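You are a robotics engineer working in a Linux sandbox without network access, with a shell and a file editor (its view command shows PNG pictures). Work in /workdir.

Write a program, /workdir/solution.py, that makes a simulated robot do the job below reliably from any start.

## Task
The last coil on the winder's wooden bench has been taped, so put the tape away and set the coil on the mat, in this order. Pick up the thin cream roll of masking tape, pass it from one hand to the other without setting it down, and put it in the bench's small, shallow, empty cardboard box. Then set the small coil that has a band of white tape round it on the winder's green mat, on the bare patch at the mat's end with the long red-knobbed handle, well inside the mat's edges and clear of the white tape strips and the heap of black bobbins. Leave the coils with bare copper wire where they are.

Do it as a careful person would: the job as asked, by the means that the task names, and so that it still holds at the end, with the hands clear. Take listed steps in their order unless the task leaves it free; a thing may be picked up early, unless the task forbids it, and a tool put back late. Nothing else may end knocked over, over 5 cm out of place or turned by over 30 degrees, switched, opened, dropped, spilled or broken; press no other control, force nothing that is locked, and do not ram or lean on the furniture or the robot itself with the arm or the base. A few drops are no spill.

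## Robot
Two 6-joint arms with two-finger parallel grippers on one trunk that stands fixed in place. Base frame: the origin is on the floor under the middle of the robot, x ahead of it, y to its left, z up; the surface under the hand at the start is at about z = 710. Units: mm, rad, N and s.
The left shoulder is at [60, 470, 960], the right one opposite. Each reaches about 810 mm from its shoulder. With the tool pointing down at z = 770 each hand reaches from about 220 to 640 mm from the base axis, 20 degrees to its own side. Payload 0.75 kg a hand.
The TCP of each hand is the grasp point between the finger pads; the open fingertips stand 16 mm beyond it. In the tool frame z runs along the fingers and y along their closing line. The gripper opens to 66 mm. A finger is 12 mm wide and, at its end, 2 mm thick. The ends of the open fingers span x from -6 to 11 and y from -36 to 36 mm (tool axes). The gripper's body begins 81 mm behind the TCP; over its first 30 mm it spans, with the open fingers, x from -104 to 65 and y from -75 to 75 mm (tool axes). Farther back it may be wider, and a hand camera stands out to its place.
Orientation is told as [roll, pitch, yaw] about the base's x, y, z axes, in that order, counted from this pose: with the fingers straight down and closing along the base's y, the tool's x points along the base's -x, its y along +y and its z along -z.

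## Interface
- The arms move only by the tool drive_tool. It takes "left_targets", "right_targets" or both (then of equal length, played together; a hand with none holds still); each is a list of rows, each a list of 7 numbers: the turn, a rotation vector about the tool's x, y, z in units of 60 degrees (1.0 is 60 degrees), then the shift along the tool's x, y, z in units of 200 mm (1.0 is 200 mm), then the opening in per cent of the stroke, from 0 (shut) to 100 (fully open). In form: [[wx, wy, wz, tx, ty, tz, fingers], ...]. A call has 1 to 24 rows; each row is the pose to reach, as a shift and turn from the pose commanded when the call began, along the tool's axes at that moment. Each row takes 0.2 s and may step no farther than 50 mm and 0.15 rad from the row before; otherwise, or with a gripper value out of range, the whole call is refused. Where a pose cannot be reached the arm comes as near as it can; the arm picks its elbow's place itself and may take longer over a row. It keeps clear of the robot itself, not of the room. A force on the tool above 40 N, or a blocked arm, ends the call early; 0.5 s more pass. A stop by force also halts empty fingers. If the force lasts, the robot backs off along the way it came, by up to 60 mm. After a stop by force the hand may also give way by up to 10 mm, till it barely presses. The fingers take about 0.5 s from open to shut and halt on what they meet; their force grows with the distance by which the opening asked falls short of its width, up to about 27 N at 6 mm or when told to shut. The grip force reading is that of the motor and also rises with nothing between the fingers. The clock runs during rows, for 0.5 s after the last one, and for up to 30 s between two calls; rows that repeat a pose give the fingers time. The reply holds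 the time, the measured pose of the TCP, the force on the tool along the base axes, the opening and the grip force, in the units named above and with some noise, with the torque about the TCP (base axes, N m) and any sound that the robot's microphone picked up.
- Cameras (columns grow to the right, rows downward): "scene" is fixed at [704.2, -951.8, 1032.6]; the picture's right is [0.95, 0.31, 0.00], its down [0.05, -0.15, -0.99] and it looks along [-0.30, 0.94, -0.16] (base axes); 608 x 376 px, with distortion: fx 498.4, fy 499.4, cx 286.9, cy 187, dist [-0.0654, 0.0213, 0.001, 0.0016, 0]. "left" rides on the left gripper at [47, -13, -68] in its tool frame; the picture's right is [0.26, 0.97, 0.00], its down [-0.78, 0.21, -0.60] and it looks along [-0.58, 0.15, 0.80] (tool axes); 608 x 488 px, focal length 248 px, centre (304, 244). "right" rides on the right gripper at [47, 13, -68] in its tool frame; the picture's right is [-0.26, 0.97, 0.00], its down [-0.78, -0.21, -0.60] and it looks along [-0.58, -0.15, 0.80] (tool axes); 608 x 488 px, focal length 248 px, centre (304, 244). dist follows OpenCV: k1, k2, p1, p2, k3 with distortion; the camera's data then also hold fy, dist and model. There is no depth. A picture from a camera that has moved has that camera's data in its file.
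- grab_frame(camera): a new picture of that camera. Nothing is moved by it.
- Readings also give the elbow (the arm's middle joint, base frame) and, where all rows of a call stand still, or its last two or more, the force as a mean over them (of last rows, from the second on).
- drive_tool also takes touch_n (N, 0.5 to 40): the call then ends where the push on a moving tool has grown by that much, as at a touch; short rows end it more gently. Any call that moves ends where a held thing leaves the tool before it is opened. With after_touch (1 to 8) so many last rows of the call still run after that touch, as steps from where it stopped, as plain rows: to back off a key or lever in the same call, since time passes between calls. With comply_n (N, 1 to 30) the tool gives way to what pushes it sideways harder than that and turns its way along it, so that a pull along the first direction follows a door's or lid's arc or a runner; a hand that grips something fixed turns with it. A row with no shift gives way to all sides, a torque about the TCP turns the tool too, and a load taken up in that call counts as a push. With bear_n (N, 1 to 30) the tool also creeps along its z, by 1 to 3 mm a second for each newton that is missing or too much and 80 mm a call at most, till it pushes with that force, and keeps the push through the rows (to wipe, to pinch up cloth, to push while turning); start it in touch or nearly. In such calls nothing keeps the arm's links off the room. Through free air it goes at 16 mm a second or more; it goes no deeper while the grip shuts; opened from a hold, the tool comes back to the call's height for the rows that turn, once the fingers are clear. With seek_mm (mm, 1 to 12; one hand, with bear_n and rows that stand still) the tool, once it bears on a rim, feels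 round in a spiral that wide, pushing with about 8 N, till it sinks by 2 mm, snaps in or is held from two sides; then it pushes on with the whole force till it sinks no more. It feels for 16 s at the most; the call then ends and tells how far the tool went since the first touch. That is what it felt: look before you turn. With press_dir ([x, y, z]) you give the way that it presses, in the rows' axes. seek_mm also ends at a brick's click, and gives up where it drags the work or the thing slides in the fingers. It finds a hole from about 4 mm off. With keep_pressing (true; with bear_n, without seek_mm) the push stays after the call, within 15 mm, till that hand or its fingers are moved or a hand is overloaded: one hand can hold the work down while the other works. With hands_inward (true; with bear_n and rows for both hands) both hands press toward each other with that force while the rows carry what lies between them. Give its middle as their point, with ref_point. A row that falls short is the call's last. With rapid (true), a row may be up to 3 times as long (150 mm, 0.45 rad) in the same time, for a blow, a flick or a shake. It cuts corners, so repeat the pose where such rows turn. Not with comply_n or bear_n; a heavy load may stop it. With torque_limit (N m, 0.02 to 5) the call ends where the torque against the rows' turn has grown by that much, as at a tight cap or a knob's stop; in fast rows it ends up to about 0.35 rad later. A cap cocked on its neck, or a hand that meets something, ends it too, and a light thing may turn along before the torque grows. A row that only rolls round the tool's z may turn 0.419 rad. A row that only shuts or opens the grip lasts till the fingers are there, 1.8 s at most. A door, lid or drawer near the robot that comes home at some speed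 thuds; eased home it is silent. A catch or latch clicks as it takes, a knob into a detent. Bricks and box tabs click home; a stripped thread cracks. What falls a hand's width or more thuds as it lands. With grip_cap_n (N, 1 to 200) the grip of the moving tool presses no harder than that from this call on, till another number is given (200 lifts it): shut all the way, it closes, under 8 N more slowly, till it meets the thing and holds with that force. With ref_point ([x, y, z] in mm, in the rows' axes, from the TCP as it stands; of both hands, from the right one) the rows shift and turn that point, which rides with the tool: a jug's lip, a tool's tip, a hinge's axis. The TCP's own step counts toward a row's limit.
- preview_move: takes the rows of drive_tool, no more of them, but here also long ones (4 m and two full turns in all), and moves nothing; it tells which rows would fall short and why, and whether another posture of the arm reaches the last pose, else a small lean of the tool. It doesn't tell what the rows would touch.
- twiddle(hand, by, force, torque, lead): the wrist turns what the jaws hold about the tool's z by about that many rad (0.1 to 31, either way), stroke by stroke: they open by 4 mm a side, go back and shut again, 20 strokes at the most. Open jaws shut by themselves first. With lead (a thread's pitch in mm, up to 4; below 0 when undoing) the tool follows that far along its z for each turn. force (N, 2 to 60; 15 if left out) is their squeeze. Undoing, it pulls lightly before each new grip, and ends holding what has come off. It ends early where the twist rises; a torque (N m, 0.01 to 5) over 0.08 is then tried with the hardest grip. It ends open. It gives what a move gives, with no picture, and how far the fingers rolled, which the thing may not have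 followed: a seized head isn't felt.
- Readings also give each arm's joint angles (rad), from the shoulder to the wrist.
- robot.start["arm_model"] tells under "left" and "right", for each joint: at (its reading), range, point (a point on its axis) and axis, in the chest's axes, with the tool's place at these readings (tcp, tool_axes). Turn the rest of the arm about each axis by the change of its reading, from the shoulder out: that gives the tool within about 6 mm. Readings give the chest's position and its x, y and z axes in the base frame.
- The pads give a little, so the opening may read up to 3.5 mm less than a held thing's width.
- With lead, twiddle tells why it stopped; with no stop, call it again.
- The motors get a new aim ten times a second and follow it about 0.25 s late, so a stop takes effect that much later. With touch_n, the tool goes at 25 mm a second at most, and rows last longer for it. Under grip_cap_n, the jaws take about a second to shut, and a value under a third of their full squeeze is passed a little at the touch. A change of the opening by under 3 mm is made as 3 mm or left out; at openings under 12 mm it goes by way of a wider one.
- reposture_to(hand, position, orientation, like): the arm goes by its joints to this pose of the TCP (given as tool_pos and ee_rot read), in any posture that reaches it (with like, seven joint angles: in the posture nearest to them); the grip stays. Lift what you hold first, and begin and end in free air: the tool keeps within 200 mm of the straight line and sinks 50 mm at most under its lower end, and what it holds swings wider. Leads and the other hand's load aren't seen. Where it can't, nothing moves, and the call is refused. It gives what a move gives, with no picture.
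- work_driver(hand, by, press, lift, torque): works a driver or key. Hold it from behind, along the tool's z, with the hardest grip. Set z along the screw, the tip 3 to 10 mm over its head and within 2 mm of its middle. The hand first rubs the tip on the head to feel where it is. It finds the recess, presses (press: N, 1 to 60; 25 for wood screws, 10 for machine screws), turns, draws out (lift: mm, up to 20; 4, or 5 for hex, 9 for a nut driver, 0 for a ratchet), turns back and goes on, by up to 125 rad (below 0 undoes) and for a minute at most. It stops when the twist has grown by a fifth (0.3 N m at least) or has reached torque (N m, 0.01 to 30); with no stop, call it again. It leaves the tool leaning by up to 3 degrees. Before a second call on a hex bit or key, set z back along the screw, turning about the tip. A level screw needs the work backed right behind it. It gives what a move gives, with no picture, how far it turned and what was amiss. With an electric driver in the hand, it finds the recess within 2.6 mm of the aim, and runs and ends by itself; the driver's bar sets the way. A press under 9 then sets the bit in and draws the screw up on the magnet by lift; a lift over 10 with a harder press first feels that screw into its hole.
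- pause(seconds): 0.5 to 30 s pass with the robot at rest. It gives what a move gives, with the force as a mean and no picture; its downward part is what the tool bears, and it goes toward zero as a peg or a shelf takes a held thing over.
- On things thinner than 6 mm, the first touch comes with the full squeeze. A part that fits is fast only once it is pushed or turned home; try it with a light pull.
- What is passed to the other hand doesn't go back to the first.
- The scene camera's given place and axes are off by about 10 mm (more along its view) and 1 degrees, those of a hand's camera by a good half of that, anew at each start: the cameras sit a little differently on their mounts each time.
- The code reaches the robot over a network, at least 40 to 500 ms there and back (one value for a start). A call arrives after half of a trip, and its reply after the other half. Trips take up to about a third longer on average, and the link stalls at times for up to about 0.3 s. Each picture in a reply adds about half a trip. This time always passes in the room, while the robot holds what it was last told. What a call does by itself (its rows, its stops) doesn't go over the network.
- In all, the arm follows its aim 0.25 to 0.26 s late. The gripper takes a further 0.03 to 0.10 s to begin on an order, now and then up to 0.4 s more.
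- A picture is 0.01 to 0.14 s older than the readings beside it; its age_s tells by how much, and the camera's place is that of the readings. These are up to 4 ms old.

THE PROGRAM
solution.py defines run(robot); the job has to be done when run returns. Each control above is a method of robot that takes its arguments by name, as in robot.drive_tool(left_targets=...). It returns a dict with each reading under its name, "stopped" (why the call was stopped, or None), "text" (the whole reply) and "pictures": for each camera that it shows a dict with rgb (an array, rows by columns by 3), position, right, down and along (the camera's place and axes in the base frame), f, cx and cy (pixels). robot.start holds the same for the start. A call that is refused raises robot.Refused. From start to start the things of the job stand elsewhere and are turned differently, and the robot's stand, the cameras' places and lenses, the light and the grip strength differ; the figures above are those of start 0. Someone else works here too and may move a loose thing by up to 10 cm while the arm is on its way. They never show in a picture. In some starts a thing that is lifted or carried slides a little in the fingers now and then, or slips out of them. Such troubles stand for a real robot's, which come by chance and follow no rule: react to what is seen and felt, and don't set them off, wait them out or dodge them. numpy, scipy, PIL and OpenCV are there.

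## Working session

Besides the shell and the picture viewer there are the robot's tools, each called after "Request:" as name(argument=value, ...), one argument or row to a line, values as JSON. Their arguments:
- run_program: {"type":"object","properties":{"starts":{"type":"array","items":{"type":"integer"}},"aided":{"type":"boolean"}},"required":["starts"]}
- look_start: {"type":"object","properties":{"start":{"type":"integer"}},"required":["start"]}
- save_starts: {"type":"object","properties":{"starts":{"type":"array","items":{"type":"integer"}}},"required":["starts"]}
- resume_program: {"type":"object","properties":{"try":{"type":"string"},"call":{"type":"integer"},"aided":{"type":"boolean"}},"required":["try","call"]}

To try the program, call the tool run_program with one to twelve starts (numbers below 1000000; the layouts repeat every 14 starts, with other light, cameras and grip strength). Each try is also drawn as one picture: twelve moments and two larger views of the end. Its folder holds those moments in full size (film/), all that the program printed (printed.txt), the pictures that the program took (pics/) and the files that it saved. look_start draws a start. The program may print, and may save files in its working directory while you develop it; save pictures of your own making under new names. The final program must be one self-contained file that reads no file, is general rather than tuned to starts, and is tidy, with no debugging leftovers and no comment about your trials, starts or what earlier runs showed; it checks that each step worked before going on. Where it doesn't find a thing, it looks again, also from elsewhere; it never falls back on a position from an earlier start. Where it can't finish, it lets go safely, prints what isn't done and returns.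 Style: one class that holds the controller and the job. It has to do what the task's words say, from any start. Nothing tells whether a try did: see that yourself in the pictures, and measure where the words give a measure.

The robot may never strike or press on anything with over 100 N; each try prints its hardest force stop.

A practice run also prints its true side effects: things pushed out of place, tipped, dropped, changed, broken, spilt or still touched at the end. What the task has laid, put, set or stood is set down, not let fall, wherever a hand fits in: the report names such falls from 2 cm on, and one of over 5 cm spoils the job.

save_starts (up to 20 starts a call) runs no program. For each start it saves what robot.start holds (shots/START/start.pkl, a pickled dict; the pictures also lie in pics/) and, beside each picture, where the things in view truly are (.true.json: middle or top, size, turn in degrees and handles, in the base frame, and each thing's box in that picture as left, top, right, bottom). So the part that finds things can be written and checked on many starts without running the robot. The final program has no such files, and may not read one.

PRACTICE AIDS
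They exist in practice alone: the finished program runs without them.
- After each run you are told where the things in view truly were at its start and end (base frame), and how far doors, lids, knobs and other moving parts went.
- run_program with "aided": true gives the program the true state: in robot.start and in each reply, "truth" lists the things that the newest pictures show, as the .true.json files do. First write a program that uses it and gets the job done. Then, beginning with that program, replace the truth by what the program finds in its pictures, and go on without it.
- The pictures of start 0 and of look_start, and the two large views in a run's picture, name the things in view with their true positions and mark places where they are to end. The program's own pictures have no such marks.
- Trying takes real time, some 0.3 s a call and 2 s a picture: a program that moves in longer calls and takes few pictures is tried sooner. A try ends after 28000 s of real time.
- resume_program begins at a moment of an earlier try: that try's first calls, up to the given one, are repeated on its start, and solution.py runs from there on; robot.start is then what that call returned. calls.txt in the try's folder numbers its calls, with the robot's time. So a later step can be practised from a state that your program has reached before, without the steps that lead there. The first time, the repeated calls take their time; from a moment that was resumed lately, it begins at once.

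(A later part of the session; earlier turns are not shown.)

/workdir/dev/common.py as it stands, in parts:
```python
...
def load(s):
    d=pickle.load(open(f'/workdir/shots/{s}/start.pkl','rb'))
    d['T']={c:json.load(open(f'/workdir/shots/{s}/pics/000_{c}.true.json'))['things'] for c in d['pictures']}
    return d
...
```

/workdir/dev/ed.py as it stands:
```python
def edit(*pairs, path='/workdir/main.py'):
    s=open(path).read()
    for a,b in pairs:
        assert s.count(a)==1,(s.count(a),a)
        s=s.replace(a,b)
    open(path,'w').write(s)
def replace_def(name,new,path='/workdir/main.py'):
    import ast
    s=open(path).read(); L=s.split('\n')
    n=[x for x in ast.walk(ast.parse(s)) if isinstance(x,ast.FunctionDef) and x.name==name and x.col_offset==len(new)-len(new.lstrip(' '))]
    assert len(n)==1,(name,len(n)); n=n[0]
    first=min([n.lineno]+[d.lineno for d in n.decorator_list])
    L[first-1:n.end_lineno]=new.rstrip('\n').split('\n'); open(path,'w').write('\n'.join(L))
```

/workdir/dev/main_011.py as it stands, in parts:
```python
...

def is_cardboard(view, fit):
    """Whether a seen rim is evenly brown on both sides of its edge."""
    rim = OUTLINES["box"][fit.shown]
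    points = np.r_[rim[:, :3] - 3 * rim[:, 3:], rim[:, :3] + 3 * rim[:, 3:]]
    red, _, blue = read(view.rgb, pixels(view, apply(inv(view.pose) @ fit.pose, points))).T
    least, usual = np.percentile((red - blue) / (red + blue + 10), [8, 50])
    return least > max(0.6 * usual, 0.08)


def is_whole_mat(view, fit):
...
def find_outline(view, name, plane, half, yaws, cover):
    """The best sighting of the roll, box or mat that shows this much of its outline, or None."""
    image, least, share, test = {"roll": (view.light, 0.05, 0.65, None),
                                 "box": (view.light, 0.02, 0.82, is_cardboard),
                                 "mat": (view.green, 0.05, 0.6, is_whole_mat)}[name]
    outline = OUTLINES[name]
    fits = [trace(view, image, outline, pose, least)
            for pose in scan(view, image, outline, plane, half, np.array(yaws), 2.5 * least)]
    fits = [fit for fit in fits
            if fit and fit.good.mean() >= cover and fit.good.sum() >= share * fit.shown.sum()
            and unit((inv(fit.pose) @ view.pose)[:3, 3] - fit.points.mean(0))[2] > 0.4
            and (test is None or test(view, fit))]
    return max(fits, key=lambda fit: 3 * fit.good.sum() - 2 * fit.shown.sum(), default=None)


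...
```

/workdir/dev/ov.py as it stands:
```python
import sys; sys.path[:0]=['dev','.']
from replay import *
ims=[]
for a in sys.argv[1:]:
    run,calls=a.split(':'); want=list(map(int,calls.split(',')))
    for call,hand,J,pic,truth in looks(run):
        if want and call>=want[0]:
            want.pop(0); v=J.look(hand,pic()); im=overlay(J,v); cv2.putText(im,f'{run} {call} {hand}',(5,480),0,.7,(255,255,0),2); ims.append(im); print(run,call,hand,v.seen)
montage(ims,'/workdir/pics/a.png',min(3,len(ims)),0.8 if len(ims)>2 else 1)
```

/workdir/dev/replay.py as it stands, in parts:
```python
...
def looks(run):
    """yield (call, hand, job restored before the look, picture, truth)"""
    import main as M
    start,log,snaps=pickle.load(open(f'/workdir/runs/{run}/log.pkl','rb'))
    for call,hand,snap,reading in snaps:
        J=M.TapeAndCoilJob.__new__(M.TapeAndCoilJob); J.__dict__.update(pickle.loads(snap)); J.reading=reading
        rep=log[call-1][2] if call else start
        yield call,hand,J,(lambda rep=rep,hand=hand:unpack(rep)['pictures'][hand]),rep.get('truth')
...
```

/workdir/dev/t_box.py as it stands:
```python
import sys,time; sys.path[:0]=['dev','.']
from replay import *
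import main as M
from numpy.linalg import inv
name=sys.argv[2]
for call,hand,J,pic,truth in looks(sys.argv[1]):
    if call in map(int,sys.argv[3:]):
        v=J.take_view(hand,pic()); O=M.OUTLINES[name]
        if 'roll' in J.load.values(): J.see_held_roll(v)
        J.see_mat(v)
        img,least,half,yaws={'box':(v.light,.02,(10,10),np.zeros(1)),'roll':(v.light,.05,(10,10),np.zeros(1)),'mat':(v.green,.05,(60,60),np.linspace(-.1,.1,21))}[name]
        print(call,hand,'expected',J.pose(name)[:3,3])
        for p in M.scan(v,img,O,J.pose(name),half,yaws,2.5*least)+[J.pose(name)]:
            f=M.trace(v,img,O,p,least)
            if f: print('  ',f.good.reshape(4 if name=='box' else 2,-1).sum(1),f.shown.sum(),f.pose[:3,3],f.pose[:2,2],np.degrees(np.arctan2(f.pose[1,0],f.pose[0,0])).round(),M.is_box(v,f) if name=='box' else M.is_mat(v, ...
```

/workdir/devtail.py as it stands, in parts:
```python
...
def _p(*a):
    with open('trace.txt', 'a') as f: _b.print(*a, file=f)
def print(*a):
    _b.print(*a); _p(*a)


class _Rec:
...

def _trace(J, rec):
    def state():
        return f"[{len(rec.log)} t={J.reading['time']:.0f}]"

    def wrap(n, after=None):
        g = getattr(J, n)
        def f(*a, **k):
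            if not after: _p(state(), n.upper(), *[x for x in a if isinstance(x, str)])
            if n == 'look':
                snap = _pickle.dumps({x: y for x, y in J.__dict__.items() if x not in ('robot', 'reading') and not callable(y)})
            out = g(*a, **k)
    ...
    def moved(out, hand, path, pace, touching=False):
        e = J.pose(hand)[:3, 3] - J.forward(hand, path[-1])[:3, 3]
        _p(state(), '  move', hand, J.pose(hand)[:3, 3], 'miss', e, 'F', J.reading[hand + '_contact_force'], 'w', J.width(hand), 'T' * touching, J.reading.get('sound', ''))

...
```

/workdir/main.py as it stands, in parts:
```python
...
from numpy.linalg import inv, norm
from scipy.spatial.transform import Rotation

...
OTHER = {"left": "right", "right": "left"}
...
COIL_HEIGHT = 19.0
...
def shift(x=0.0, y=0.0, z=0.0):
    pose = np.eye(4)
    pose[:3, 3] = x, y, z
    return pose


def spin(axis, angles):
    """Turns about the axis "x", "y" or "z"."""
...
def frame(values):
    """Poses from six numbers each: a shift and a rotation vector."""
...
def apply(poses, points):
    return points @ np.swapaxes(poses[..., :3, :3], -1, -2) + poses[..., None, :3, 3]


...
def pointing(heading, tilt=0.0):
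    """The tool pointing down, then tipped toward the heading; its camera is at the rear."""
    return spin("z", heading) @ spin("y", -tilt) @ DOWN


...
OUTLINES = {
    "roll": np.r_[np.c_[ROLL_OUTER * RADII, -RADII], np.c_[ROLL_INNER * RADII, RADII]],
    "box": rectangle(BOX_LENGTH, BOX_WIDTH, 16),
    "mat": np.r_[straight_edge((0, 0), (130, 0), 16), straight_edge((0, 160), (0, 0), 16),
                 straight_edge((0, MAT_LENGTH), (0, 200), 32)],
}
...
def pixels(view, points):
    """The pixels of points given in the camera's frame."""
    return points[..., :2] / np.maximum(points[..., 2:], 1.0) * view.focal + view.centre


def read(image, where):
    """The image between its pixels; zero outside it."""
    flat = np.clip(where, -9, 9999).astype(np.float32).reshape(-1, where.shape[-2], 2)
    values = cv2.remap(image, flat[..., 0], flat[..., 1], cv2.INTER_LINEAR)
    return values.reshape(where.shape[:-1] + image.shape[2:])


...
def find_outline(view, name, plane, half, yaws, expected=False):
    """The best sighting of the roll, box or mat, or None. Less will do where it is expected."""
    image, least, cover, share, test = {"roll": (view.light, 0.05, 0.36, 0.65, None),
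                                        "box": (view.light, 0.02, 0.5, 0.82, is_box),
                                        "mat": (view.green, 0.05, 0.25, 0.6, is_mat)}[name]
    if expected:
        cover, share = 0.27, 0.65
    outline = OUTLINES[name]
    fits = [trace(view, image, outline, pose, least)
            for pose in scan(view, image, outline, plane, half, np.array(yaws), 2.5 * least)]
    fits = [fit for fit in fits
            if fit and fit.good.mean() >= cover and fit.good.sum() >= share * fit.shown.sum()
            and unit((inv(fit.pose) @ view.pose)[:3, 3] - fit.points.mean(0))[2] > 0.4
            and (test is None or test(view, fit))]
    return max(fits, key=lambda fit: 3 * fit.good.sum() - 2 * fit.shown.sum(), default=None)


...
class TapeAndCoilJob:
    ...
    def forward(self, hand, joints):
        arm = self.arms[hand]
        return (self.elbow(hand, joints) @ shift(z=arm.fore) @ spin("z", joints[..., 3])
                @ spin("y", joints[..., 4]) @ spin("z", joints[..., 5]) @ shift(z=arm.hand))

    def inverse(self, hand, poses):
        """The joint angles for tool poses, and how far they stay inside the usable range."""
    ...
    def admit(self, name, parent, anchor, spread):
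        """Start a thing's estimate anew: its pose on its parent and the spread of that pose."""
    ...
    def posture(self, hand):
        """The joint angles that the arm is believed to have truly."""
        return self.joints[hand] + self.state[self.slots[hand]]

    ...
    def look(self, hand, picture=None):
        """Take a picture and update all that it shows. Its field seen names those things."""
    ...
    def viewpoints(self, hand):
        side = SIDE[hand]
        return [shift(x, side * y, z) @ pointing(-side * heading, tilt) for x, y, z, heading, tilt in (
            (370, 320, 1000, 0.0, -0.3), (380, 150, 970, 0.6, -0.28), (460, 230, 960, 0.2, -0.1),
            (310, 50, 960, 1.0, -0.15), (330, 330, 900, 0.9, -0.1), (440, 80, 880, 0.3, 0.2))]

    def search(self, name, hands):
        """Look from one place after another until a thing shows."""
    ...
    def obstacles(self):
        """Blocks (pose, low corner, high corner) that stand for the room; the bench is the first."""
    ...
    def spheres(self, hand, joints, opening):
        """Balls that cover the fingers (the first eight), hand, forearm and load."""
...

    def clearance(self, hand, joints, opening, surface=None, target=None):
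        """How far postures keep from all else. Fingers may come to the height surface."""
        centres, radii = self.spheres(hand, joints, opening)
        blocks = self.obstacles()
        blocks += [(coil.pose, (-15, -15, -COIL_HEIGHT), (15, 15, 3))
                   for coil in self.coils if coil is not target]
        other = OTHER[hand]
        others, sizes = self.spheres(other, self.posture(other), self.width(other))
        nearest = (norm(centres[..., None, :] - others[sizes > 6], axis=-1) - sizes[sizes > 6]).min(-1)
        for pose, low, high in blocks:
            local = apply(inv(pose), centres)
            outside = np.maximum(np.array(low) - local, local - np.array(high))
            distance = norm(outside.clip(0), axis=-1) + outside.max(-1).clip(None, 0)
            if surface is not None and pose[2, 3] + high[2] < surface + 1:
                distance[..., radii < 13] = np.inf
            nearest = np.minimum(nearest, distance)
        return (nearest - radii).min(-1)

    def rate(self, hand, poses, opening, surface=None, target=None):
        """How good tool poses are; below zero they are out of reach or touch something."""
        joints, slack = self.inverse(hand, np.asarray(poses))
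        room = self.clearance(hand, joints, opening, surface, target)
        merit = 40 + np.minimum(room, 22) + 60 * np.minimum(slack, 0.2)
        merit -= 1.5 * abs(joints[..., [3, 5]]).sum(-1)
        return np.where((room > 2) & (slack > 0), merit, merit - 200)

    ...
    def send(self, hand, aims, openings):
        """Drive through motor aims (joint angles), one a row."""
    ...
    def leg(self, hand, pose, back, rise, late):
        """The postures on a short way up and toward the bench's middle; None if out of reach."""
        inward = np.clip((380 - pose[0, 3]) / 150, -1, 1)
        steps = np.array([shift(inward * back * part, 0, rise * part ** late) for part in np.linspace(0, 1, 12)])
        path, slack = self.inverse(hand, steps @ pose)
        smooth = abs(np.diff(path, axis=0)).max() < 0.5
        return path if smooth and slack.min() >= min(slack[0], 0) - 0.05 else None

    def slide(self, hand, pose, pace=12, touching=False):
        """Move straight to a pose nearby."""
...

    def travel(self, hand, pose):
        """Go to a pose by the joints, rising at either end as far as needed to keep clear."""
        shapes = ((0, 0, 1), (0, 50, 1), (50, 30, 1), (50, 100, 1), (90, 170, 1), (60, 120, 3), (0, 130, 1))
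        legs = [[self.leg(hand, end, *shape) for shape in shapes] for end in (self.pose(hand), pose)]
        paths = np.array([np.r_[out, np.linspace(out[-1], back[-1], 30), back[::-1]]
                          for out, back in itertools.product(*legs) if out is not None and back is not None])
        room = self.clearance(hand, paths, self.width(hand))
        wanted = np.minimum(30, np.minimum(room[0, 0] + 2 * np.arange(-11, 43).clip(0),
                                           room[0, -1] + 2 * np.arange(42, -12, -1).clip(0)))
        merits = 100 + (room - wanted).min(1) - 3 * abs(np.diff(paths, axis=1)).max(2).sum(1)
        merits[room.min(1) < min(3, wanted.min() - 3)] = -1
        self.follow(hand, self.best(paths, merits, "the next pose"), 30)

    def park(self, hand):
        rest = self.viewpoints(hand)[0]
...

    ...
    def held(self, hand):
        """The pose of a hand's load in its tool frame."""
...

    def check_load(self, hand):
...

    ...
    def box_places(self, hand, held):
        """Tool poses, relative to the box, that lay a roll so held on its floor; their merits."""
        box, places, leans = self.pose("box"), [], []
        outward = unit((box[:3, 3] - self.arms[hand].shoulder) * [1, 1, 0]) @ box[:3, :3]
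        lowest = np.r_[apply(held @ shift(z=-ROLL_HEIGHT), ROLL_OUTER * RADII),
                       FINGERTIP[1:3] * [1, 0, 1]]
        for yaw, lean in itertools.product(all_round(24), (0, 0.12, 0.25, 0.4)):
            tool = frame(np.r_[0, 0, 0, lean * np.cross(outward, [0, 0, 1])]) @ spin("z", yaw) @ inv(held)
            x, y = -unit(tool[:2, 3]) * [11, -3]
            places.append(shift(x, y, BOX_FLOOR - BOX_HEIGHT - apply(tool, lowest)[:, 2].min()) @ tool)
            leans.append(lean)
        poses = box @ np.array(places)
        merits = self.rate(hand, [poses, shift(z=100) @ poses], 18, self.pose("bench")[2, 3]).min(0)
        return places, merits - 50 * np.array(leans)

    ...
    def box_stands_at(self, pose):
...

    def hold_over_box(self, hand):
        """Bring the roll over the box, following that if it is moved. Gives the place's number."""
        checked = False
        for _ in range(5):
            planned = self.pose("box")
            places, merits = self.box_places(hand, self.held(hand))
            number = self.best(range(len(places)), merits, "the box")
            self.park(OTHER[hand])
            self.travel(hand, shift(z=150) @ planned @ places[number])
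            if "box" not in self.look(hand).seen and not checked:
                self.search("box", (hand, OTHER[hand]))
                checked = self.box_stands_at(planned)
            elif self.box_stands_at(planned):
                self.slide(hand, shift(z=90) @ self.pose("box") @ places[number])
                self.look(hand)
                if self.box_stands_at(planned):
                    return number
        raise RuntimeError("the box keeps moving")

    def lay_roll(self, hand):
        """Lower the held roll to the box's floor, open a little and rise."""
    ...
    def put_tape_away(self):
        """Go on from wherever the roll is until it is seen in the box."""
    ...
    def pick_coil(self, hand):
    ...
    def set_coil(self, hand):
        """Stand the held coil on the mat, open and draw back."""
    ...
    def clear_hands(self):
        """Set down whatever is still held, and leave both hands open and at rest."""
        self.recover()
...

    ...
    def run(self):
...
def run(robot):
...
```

View /workdir/runs/013_start12345/film.png

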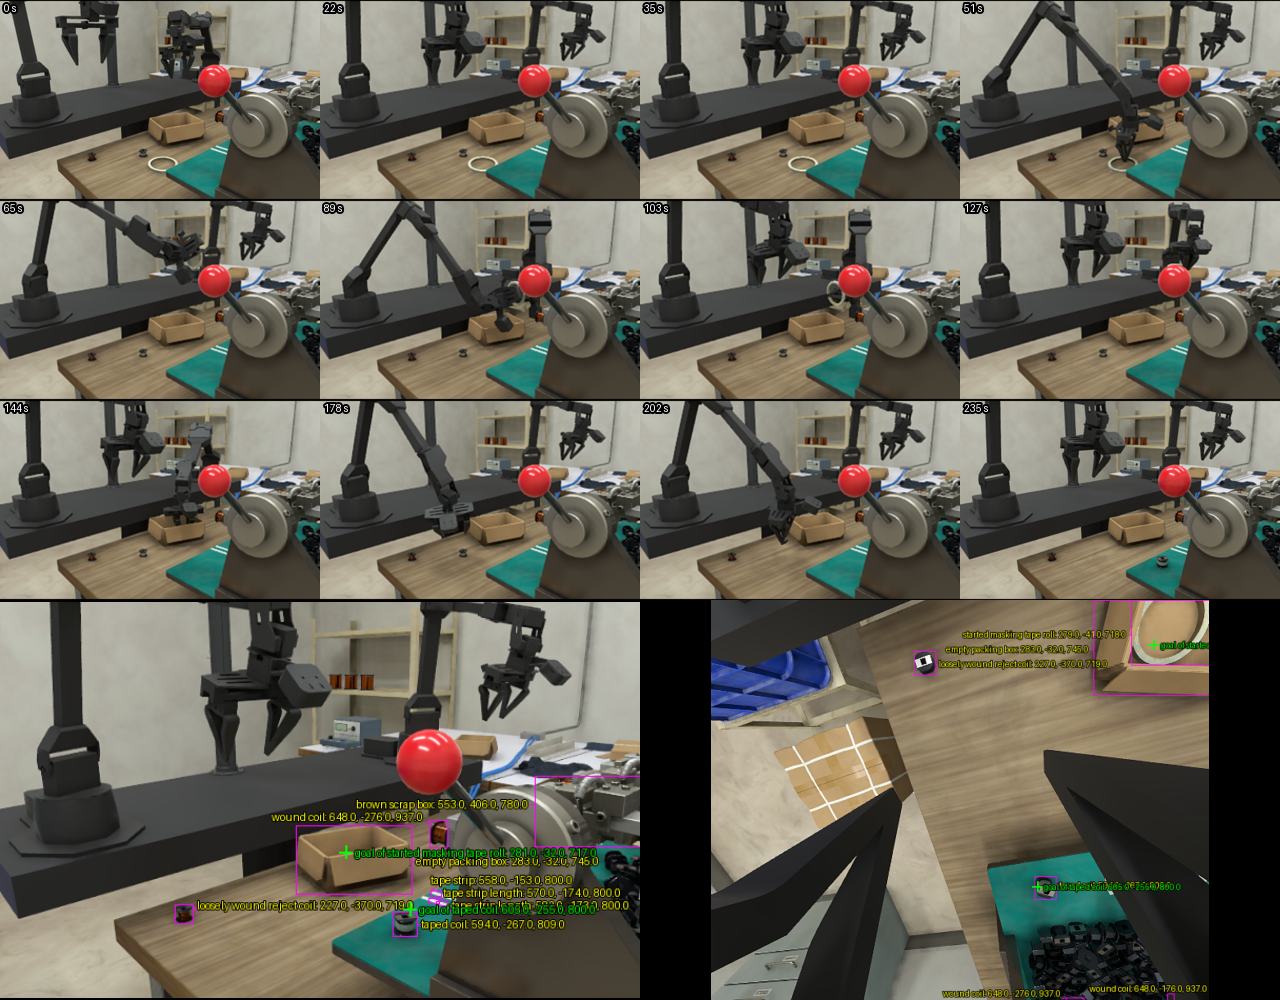

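```bash
cd /workdir && cat > dev/t_plan.py <<'E'
import sys,itertools; sys.path[:0]=['dev','.']
from replay import *
import main as M
from numpy.linalg import inv,norm
np.set_printoptions(precision=0)
for call,hand,J,pic,truth in looks(sys.argv[1]):
    if call==int(sys.argv[2]): break
J.look(hand,pic()); print(J.pose('roll')[:3,3],J.pose(hand)[:3,3],J.pose('mat')[:3,3])
def who(q):
    c,r=J.spheres(hand,q,6); best=(999,)
    for b,(pose,low,high) in enumerate(J.obstacles()):
        l=M.apply(inv(pose),c); d=norm(np.maximum(np.array(low)-l,l-np.array(high)).clip(0),axis=-1)-r
        best=min(best,(int(d.min()),b,int(d.argmin())))
    return best
for sh in ((0, 50, 1), (50, 30, 1), (50, 100, 1), (90, 170, 1), (60, 120, 3)):
    p=J.leg(hand,J.pose(hand),*sh); print(sh,[who(q) for q in p[::2]])
E
python dev/t_plan.py 013_start1012 27; sed -n '/PASS_ROLL/,+12p' runs/013_start100001/trace.txt | head -14 | cut -c1-170; python dev/t_box.py 013_start12345 box 48; python dev/t_box.py 013_start2207 box 49 52 54;  python dev/ov.py 013_start12345:48 013_start2207:49,51,53 013_start100001:30 013_start3301:50
```

```text
[512. -45. 758.] [483. -69. 762.] [ 543. -304.  801.]
(0, 50, 1) [(16, 4, 28), (7, 4, 28), (-1, 4, 28), (-6, 4, 26), (-6, 4, 25), (-6, 4, 25)]
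(50, 30, 1) [(16, 4, 28), (11, 4, 27), (6, 4, 27), (3, 4, 27), (3, 20, 21), (-1, 20, 21)]
(50, 100, 1) [(16, 4, 28), (-1, 4, 27), (-6, 4, 26), (6, 4, 26), (25, 4, 26), (45, 4, 26)]
(90, 170, 1) [(16, 4, 28), (-6, 4, 26), (14, 4, 26), (47, 4, 26), (80, 4, 26), (113, 4, 26)]
(60, 120, 3) [(16, 4, 28), (15, 19, 6), (11, 4, 27), (4, 4, 27), (6, 20, 21), (46, 4, 26)]
[26 t=55] PASS_ROLL left right
Trouble: the left hand was stopped: stopped in row 18 (left hand): the held thing left the tool; the commanded pose is now the measured one
[28 t=62] RECOVER
[29 t=63]   grip left 14.0 -> 13.4 0.0 F [0.8, -2.0, 3.8]
[30 t=65]   grip left 66.0 -> 65.9 0.1 F [7.0, -4.8, 5.9]
[30 t=65] SEARCH roll
[32 t=72]   move left [ 370.6  320.9 1001.5] miss [0.6 0.9 1.5] F [7.9, -2.3, 3.3] w 65.9  
[33 t=74]   move right [ 369.7 -320.7  999.2] miss [-0.3 -0.7 -0.8] F [9.1, 2.4, 0.7] w 65.9  
[34 t=74]   look right ['box', 'mat', 'roll'] z708.4  c[ 272.2 -208.7]0.77/0.5/0 c[ 253.3 -317.1]0.80/0.5/0
[34 t=74] PICK_ROLL left
[35 t=80]   move left [452.9  59.7 789.6] miss [-0.8 -0.4 -6.3] F [14.1, -13.4, -3.0] w 65.9  
[36 t=80]   look left ['roll'] z708.5 
[37 t=82]   grip left 36 -> 35.8 0.0 F [1.9, -1.8, -4.5]
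[47 t=98] PASS_ROLL left right
48 left expected [283.06 -30.67 781.71]
   [16  0 12  9] 37 [284.79 -32.11 782.66] [-0.   -0.01] 72.0 False
   [15  1 11  0] 28 [282.51 -30.73 782.21] [0. 0.] 72.0 False
   [16  1 11  0] 28 [282.6  -30.96 782.32] [-0.  0.] 72.0 False
   [15  3 10  0] 30 [277.41 -29.45 782.44] [-0.   -0.01] 72.0 False
   [15  1 11  0] 28 [282.62 -30.92 782.29] [0. 0.] 72.0 False
49 left expected [292.83 -76.74 779.21]
   [14  0 10  0] 25 [292.72 -76.47 778.81] [-0.01 -0.01] 113.0 False
   [15  0 10  0] 25 [299.61 -73.52 778.89] [-0.01 -0.  ] 113.0 False
   [14  0 10  0] 24 [285.82 -79.41 778.74] [-0.01 -0.01] 113.0 False
   [14  0 10  0] 25 [292.72 -76.47 778.81] [-0.01 -0.01] 113.0 False
52 left expected [292.83 -76.74 779.21]
54 left expected [292.83 -76.74 779.21]
013_start12345 48 left {'roll'}
013_start2207 49 left {'roll'}
013_start2207 52 left {'roll'}
013_start2207 54 left {'roll'}
013_start100001 34 right {'mat', 'box', 'roll'}
013_start3301 50 left {'roll'}
```

View /workdir/pics/a.png

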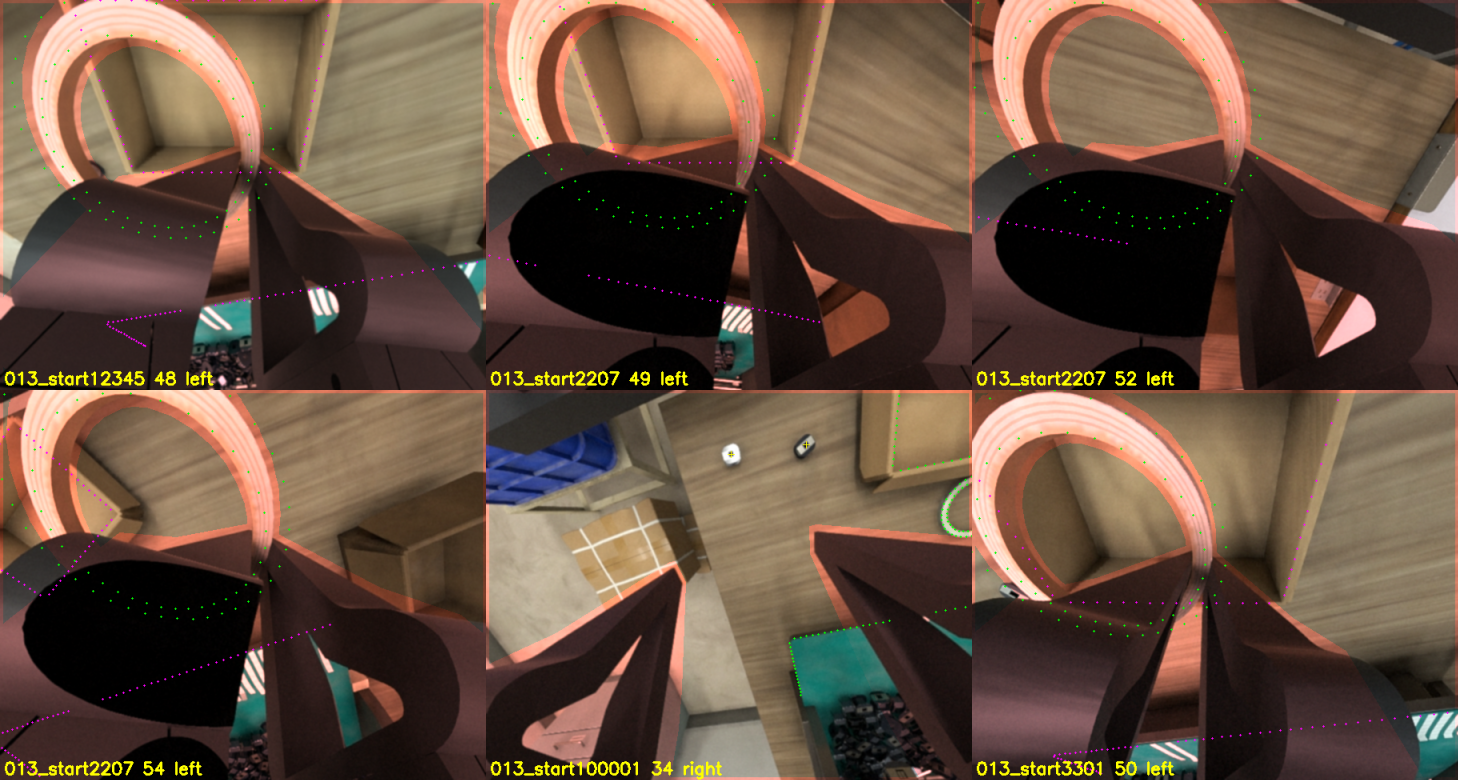

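```bash
cd /workdir && python - <<'E'
import pickle,glob,numpy as np
for f in sorted(glob.glob('runs/01[012]_*/log.pkl')):
    start,log,snaps=pickle.load(open(f,'rb')); first={}; told=set()
    for i,(n,k,r) in enumerate([(0,0,start)]+log):
        for x in r.get('truth') or []:
            if x['name'] in ('taped coil','started masking tape roll','empty packing box','loosely wound reject coil'):
                p=np.array(x['centre']); q=first.setdefault(x['name'],p)
                if abs(p-q)[:2].max()>12 and abs(p-q)[2]<3 and x['name'] not in told: print(f,i,x['name'],q,p); told.add(x['name'])
print('checked')
E
python - <<'E'
import sys; sys.path[:0]=['dev']
from ed import *
replace_def('is_box','''def is_cardboard(view, fit):
    """Whether a seen rim is evenly brown on both sides of its edge."""
    rim = OUTLINES["box"][fit.shown]
    points = np.r_[rim[:, :3] - 3 * rim[:, 3:], rim[:, :3] + 3 * rim[:, 3:]]
    where = pixels(view, apply(inv(view.pose) @ fit.pose, points))
    red, _, blue = read(view.rgb, where)[read(view.clear, where) > 0.99].T
    least, usual = np.percentile((red - blue) / (red + blue + 10), [8, 50]) if len(red) else (0, 0)
    return least > max(0.6 * usual, 0.08)
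''')
edit(("0.82, is_box)","0.82, is_cardboard)"))
replace_def('leg','''    def legs(self, hand, pose):
        """Short ways out from a pose, as postures: none, and the freest to each of four heights."""
        part = np.linspace(0, 1, 12)
        shapes = np.array([np.c_[np.outer(np.minimum(haste * part, 1), (x, y)), part ** haste, np.zeros((12, 3))]
                           for x in (-90, -55, -25, 0, 45) for y in (-60, 0, 60) for haste in (1, 2.5)])
        legs = [self.inverse(hand, np.array([pose] * 12))[0]]
        for rise in (20, 60, 115, 170):
            paths, slack = self.inverse(hand, frame(shapes * [1, 1, rise, 0, 0, 0]) @ pose)
            room = self.clearance(hand, paths, self.width(hand))
            merits = np.minimum(room, 30).min(1) + np.minimum(room, 30).mean(1) + np.minimum(room[:, -1], 80) / 8
            merits -= norm(shapes[:, -1, :2], axis=1) / 15
            usable = (slack.min(1) >= min(slack[0, 0], 0) - 0.05) & (abs(np.diff(paths, axis=1)).max((1, 2)) < 0.5)
            if usable.any():
                legs.append(paths[usable][merits[usable].argmax()])
        return legs
''')
replace_def('travel','''    def travel(self, hand, pose):
        """Go to a pose by the joints, rising and bending toward rest as needed to keep clear."""
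        rest, paths = self.inverse(hand, self.viewpoints(hand)[0])[0], []
        for out, back, bend in itertools.product(self.legs(hand, self.pose(hand)), self.legs(hand, pose), (0, 0.4, 1)):
            middle = (out[-1] + back[-1]) / 2
            middle[:3] += bend * (rest - middle)[:3]
            paths.append(np.r_[out, np.linspace(out[-1], middle, 15), np.linspace(middle, back[-1], 15), back[::-1]])
        room = self.clearance(hand, np.array(paths), self.width(hand))
        wanted = np.minimum(30, np.minimum(room[0, 0] + 2 * np.arange(-11, 43).clip(0),
                                           room[0, -1] + 2 * np.arange(42, -12, -1).clip(0)))
        merits = 100 + (room - wanted).min(1) - 3 * abs(np.diff(paths, axis=1)).sum((1, 2))
        merits[room.min(1) < min(3, wanted.min() - 3)] = -1
        self.follow(hand, self.best(paths, merits, "the next pose"), 30)
''')
replace_def('hold_over_box','''    def hold_over_box(self, hand):
        """Bring the roll over the box, following that if it is moved. Gives the place's number."""
        checked = False
        for _ in range(5):
            planned = self.pose("box")
            places, merits = self.box_places(hand, self.held(hand))
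            number = self.best(range(len(places)), merits, "the box")
            self.park(OTHER[hand])
            self.travel(hand, shift(z=155) @ planned @ places[number] @ shift(x=25))
            seen = "box" in self.look(hand).seen or checked
            if seen and self.box_stands_at(planned):
                self.slide(hand, shift(z=95) @ self.pose("box") @ places[number])
                seen = "box" in self.look(hand).seen or checked
                if seen and self.box_stands_at(planned):
                    return number
            if not seen:
                self.search("box", (hand, OTHER[hand]))
            checked = self.box_stands_at(planned)
        raise RuntimeError("the box keeps moving")
''')
E
cat > dev/mock.py <<'E'
"""kinematics-only runs on displaced layouts"""
import sys,os; os.environ['OMP_NUM_THREADS']='1'; os.environ['OPENBLAS_NUM_THREADS']='1'; sys.path[:0]=['dev','.']
from common import load,np
import main as M, traceback, collections
from main import shift,spin,inv,norm,SimpleNamespace as NS
from multiprocessing import Pool
np.set_printoptions(precision=0)
LAY=[((550,-203),(328,27,-28),(428,-291),(259,-420),(655,-305)),((558,-154),(372,112,98),(512,-253),(477,-370),(655,-255)),((535,-112),(425,210,30),(486,-210),(461,-320),(655,-205)),
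((503,-29),(307,104,82),(325,-191),(214,-320),(605,-205)),((518,-40),(318,-30,125),(392,-214),(267,-320),(605,-205)),((356,-92),(381,162,52),(328,-194),(260,-320),(605,-205)),
((431,-216),(334,77,-91),(481,-319),(394,-420),(605,-305)),((503,-91),(295,-11,156),(477,-187),(372,-320),(605,-205)),((382,-224),(371,90,161),(478,-316),(328,-420),(605,-305)),
((481,-97),(285,-76,113),(248,-242),(216,-370),(605,-255)),((412,-226),(283,-32,-108),(318,-228),(227,-370),(605,-255)),((406,-151),(310,126,-151),(360,-252),(260,-370),(605,-255)),((467,40),(296,-41,-96),(275,-212),(253,-320),(605,-205))]
START=load(0)
class Mock(M.TapeAndCoilJob):
    def __init__(s,L,rng):
        super().__init__(NS(start=dict(START),Refused=KeyboardInterrupt)); s.L=L; s.rng=rng; s.minroom=(99,''); s.phase=''; s.minslack=9
        for h in M.SIDE: s.joints[h]=s.inverse(h,s.viewpoints(h)[0])[0]
        s.admit('mat','bench',shift(*L[4]-[55,95],90),0); s.admit('box','bench',shift(*L[1][:2],70)@spin('z',np.radians(L[1][2])),0); s.admit('roll','bench',shift(*L[0],8),0)
        s.coils=[s.new(L[2],0.),s.new(L[3],1.)]
    def new(s,p,c): return NS(pose=shift(*p,729)@spin('z',s.rng.uniform(0,3.14)),copper=c,detail=9,upright=True,score=.8)
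    def look(s,hand,picture=None):
        for c in s.coils:
            if c.detail==0: c.detail,c.copper=9,0
        if 'roll' not in s.anchors: s.admit('roll','box',shift(z=-58),0)
        return NS(seen={'mat','box','roll'},coils=s.coils)
    def width(s,h): return s.opening[h] or (6 if s.phase=='tape' else 23)
    def grip(s,h,o): s.opening[h]=o
    def follow(s,h,path,pace,touching=False):
        if pace==30:
            r=s.clearance(h,path,s.width(h)).min(); s.minroom=min(s.minroom,(round(r),[f.name for f in traceback.extract_stack()][-3]))
        s.minslack=min(s.minslack,np.minimum(path-M.JOINT_LOW,M.JOINT_HIGH-path).min()); s.joints[h]=path[-1]
    def sight_coil(s,h,c): s.admit('coil',None,c.pose,0)
def free(L):
    r,b,c,j,m=L; ex,ey=m-[55,95]; B=inv(shift(*b[:2])@spin('z',np.radians(b[2])))
    d=lambda p:norm((abs((B@[*p,0,1])[:2])-[92,75]).clip(0))
    cs=M.apply(inv(B),np.array([[x,y,0] for x in(-86,86) for y in(-66,66)]))
    return d(r)>56 and d(c)>35 and d(j)>25 and norm(r-c)>75 and norm(r-j)>75 and norm(c-j)>55 and max(ex-400+50,240)<r[0]<ex-25 and max(ex-400+20,225)<c[0]<ex-35 and c[1]>ey-80 and cs[:,0].min()>max(ex-400,180) and cs[:,0].max()<ex-15
def go(k):
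    rng=np.random.default_rng(k)
    while True:
        L=[np.array(x,float) for x in LAY[k%13]]; w=k//13%4
        for x in L: x[:2]+=rng.normal(0,3,2)
        if w==3: break
        a=rng.uniform(0,6.3); L[w][:2]+=rng.uniform(30,100)*np.array([np.cos(a),np.sin(a)])
        if free(L): break
    J=Mock(L,rng); err=''
    try:
        J.phase='tape'; J.put_tape_away(); J.phase='coil'; J.bare_spot=np.array([52,85.]); J.park('left')
        J.travel('right',J.pose('mat')@shift(-45,90,125)@M.pointing(2.6,-.5)); J.pick_coil('right'); J.set_coil('right'); J.clear_hands()
    except Exception as e: err=f"{e!r} in {[f.name for f in traceback.extract_tb(e.__traceback__)][2:-1]}"
    return k,w,L,err,J.minroom,J.minslack
if __name__=='__main__':
    n=0
    for k,w,L,err,room,sl in Pool(2).imap(go,range(int(sys.argv[1]),int(sys.argv[2])) if len(sys.argv)==3 else map(int,sys.argv[2:])):
        n+=bool(err)
        if err or room[0]<6 or sl<-.1: print(k,k%13,'rbc-'[w],*L[:3],L[4]-[55,95],err,room,'%.2f'%sl)
    print(n,'failed')
E
time python dev/mock.py 0 156
```

```text
checked
Still running in the background as job /tmp/bash_jobs.1000/6e37a4ec87c8 (pid 3725).
```

```bash
cd /workdir && cat /tmp/bash_jobs.1000/6e37a4ec87c8/stdout; cat > dev/t_prof.py <<'E'
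import sys; sys.path[:0]=['dev','.']
import mock,cProfile,pstats
cProfile.run('print(mock.go(39))','/tmp/p'); pstats.Stats('/tmp/p').sort_stats('cumtime').print_stats(12)
E
python dev/t_prof.py | cut -c1-150
```

```text
checked
(39, 3, [array([ 550., -202.]), array([329.,  24., -28.]), array([ 424., -290.]), array([ 260., -414.]), array([ 653., -304.])], '', (26, 'pass_roll')
Thu Dec 24 01:23:30 2026    /tmp/p

         858499 function calls (856280 primitive calls) in 12.774 seconds

   Ordered by: cumulative time
   List reduced from 348 to 12 due to restriction <12>

   ncalls  tottime  percall  cumtime  percall filename:lineno(function)
        1    0.000    0.000   12.774   12.774 {built-in method builtins.exec}
        1    0.000    0.000   12.774   12.774 <string>:1(<module>)
        1    0.000    0.000   12.773   12.773 /workdir/dev/mock.py:37(go)
      140    2.824    0.020   12.054    0.086 /workdir/main.py:655(clearance)
       11    0.012    0.001   11.037    1.003 /workdir/main.py:780(travel)
        1    0.000    0.000    6.004    6.004 /workdir/main.py:998(put_tape_away)
    10837    5.968    0.001    5.968    0.001 {method 'reduce' of 'numpy.ufunc' objects}
       22    0.016    0.001    4.930    0.224 /workdir/main.py:755(legs)
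     3327    0.006    0.000    3.275    0.001 {method 'max' of 'numpy.ndarray' objects}
        1    0.000    0.000    3.035    3.035 /workdir/main.py:1094(pick_coil)
```

```bash
cd /workdir && kill -- -$(cat /tmp/bash_jobs.1000/6e37a4ec87c8/pid); python - <<'E'
import sys; sys.path[:0]=['dev']
from ed import *
replace_def('clearance','''    def clearance(self, hand, joints, opening, surface=None, target=None):
        """How far postures keep from all else. Fingers may come to the height surface."""
        centres, radii = self.spheres(hand, joints, opening)
        blocks = self.obstacles()
        blocks += [(coil.pose, (-15, -15, -COIL_HEIGHT), (15, 15, 3))
                   for coil in self.coils if coil is not target]
        other = OTHER[hand]
        others, sizes = self.spheres(other, self.posture(other), self.width(other))
        points = centres.reshape(-1, 3)
        nearest = (cdist(others, points) - sizes[:, None])[sizes > 6].min(0)
        for pose, *corners in blocks:
            low, high = (corners + pose[:3, 3] @ pose[:3, :3])[..., None]
            outside = abs(pose[:3, :3].T @ points.T - (low + high) / 2) - (high - low) / 2
            distance = norm(outside.clip(0), axis=0) + outside.max(0).clip(None, 0)
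            if surface is not None and high[2, 0] < surface + 3:
                distance.reshape(-1, len(radii))[:, radii < 13] = np.inf
            nearest = np.minimum(nearest, distance)
        return (nearest.reshape(centres.shape[:-1]) - radii).min(-1)
''')
edit(("from scipy.spatial.transform","from scipy.spatial.distance import cdist\nfrom scipy.spatial.transform"),
("and high[2, 0] < surface + 3:","and pose[2, 3] + corners[1][2] < surface + 1:"))
E
python dev/t_prof.py | cut -c1-150 | head -16;  time python -u dev/mock.py 0 156
```

```text
(39, 3, [array([ 550., -202.]), array([329.,  24., -28.]), array([ 424., -290.]), array([ 260., -414.]), array([ 653., -304.])], '', (26, 'pass_roll')
Thu Dec 24 01:23:41 2026    /tmp/p

         766670 function calls (764451 primitive calls) in 2.897 seconds

   Ordered by: cumulative time
   List reduced from 356 to 12 due to restriction <12>

   ncalls  tottime  percall  cumtime  percall filename:lineno(function)
        1    0.000    0.000    2.897    2.897 {built-in method builtins.exec}
        1    0.000    0.000    2.897    2.897 <string>:1(<module>)
        1    0.000    0.000    2.896    2.896 /workdir/dev/mock.py:37(go)
      140    0.730    0.005    2.090    0.015 /workdir/main.py:656(clearance)
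       11    0.011    0.001    2.045    0.186 /workdir/main.py:782(travel)
        1    0.000    0.000    1.757    1.757 /workdir/main.py:1000(put_tape_away)
       22    0.017    0.001    0.981    0.045 /workdir/main.py:757(legs)
22 9 b [479. -99.] [ 343. -137.  113.] [ 245. -245.] [ 554. -346.] RuntimeError('there is no free way to the roll and the box') in ['choose_giver'] (99, '') 9.00
25 12 b [467.  40.] [327. -41. -96.] [ 273. -211.] [ 550. -299.]  (4, 'pass_roll') 0.18
107 3 r [510.  10.] [307. 109.  82.] [ 320. -189.] [ 549. -302.]  (24, 'pass_roll') -0.20
113 9 r [409. -19.] [288. -77. 113.] [ 248. -245.] [ 547. -350.]  (3, 'pass_roll') 0.09
124 7 b [502. -93.] [313. -83. 156.] [ 479. -184.] [ 550. -306.]  (15, 'pass_roll') -0.42
134 4 c [521. -40.] [319. -31. 125.] [ 347. -251.] [ 547. -298.]  (5, 'pass_roll') 0.12
1 failed
real	2m28.649s
user	4m47.705s
sys	0m5.425s
```

```bash
cd /workdir && python - <<'E'
import sys; sys.path[:0]=['dev']
from ed import *
edit(("s.minslack=min(s.minslack,np.minimum(path-M.JOINT_LOW,M.JOINT_HIGH-path).min())","sl=np.minimum(path-M.JOINT_LOW,M.JOINT_HIGH-path); s.minslack=min(s.minslack,(round(float(sl.min()),2),int(sl.min(0).argmin()),*[(f.name,f.lineno) for f in traceback.extract_stack()][-3]))"),("s.minslack=9","s.minslack=(9,)"),("sl<-.1","sl[0]<-.05"),("'%.2f'%sl","sl"),path='dev/mock.py')
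edit(("(0, 0.12, 0.25, 0.4)):","(0, 0.12, 0.25, 0.4, 0.55)):"))
E
python -u dev/mock.py x 22 107 124
```

```text
107 3 r [510.  10.] [307. 109.  82.] [ 320. -189.] [ 549. -302.]  (24, 'pass_roll') (-0.2, 2, 'hold_over_box', 978)
124 7 b [502. -93.] [313. -83. 156.] [ 479. -184.] [ 550. -306.]  (15, 'pass_roll') (-0.42, 2, 'hold_over_box', 978)
0 failed
```

```bash
cd /workdir && python - <<'E'
import sys; sys.path[:0]=['dev']
from ed import *
edit(('''            self.travel(hand, shift(z=155) @ planned @ places[number] @ shift(x=25))
''','''            above = [shift(z=z) @ planned @ places[number] @ shift(x) for x, z in ((25, 155), (15, 125), (0, 100))]
            self.travel(hand, self.best(above, np.sign(self.rate(hand, above, 18)), "the box"))
'''),
('''        rest, paths = self.inverse(hand, self.viewpoints(hand)[0])[0], []
''','''        if self.inverse(hand, pose)[1] < -0.15:
            raise RuntimeError(f"the {hand} arm is at the end of its reach")
        rest, paths = self.inverse(hand, self.viewpoints(hand)[0])[0], []
'''))
edit(("        _trace(J, rec)\n","        _trace(J, rec)\n        globals().get('_inject', lambda *a: 0)(J, rec)\n"),path='devtail.py')
E
cat > dev/inj_coil.py <<'E'


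def _inject(J, rec):
    rng = np.random.default_rng(int(abs(rec.start['left_tool_pos'][0]) * 10))
    J.put_tape_away = lambda: None
    follow, left = J.follow, [4]
    def f(hand, path, pace, touching=False):
        if J.load[hand] == 'coil' and pace == 30 and left[0]:
            left[0] -= 1
            P = J.forward(hand, path)[:, :3, 3]; k = max(2, np.argmax(P[:, 2] > rng.uniform(790, 860)))
            follow(hand, path[:k], pace); _p('DROP at', P[k])
            J.send(hand, [J.aim[hand]] * 6, [30, 30, 30, 0, 0, 0]); J.check_load(hand)
        follow(hand, path, pace, touching)
    J.follow = f
    find = J.find_taped_coil
    def g():
        J.park('right'); J.look('right')
        t = rec.truth.get('coil'); _p('TRUE', t)
        if t and 30 < t.get('tilt', 0) < 150:
            for h, back, up in ((0, 0, 60), (2.4, 0, 60), (0.5, 0, 110)):
                P = shift(*t['centre']) @ shift(z=up) @ pointing(h, -0.5)
                if J.rate('right', P, 66) > 0: J.travel('right', P); J.look('right')
            raise SystemError
        return find()
    J.find_taped_coil = g
E
cat main.py devtail.py dev/inj_coil.py > solution.py && python -c "import solution"
```

```text
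(no output)
```

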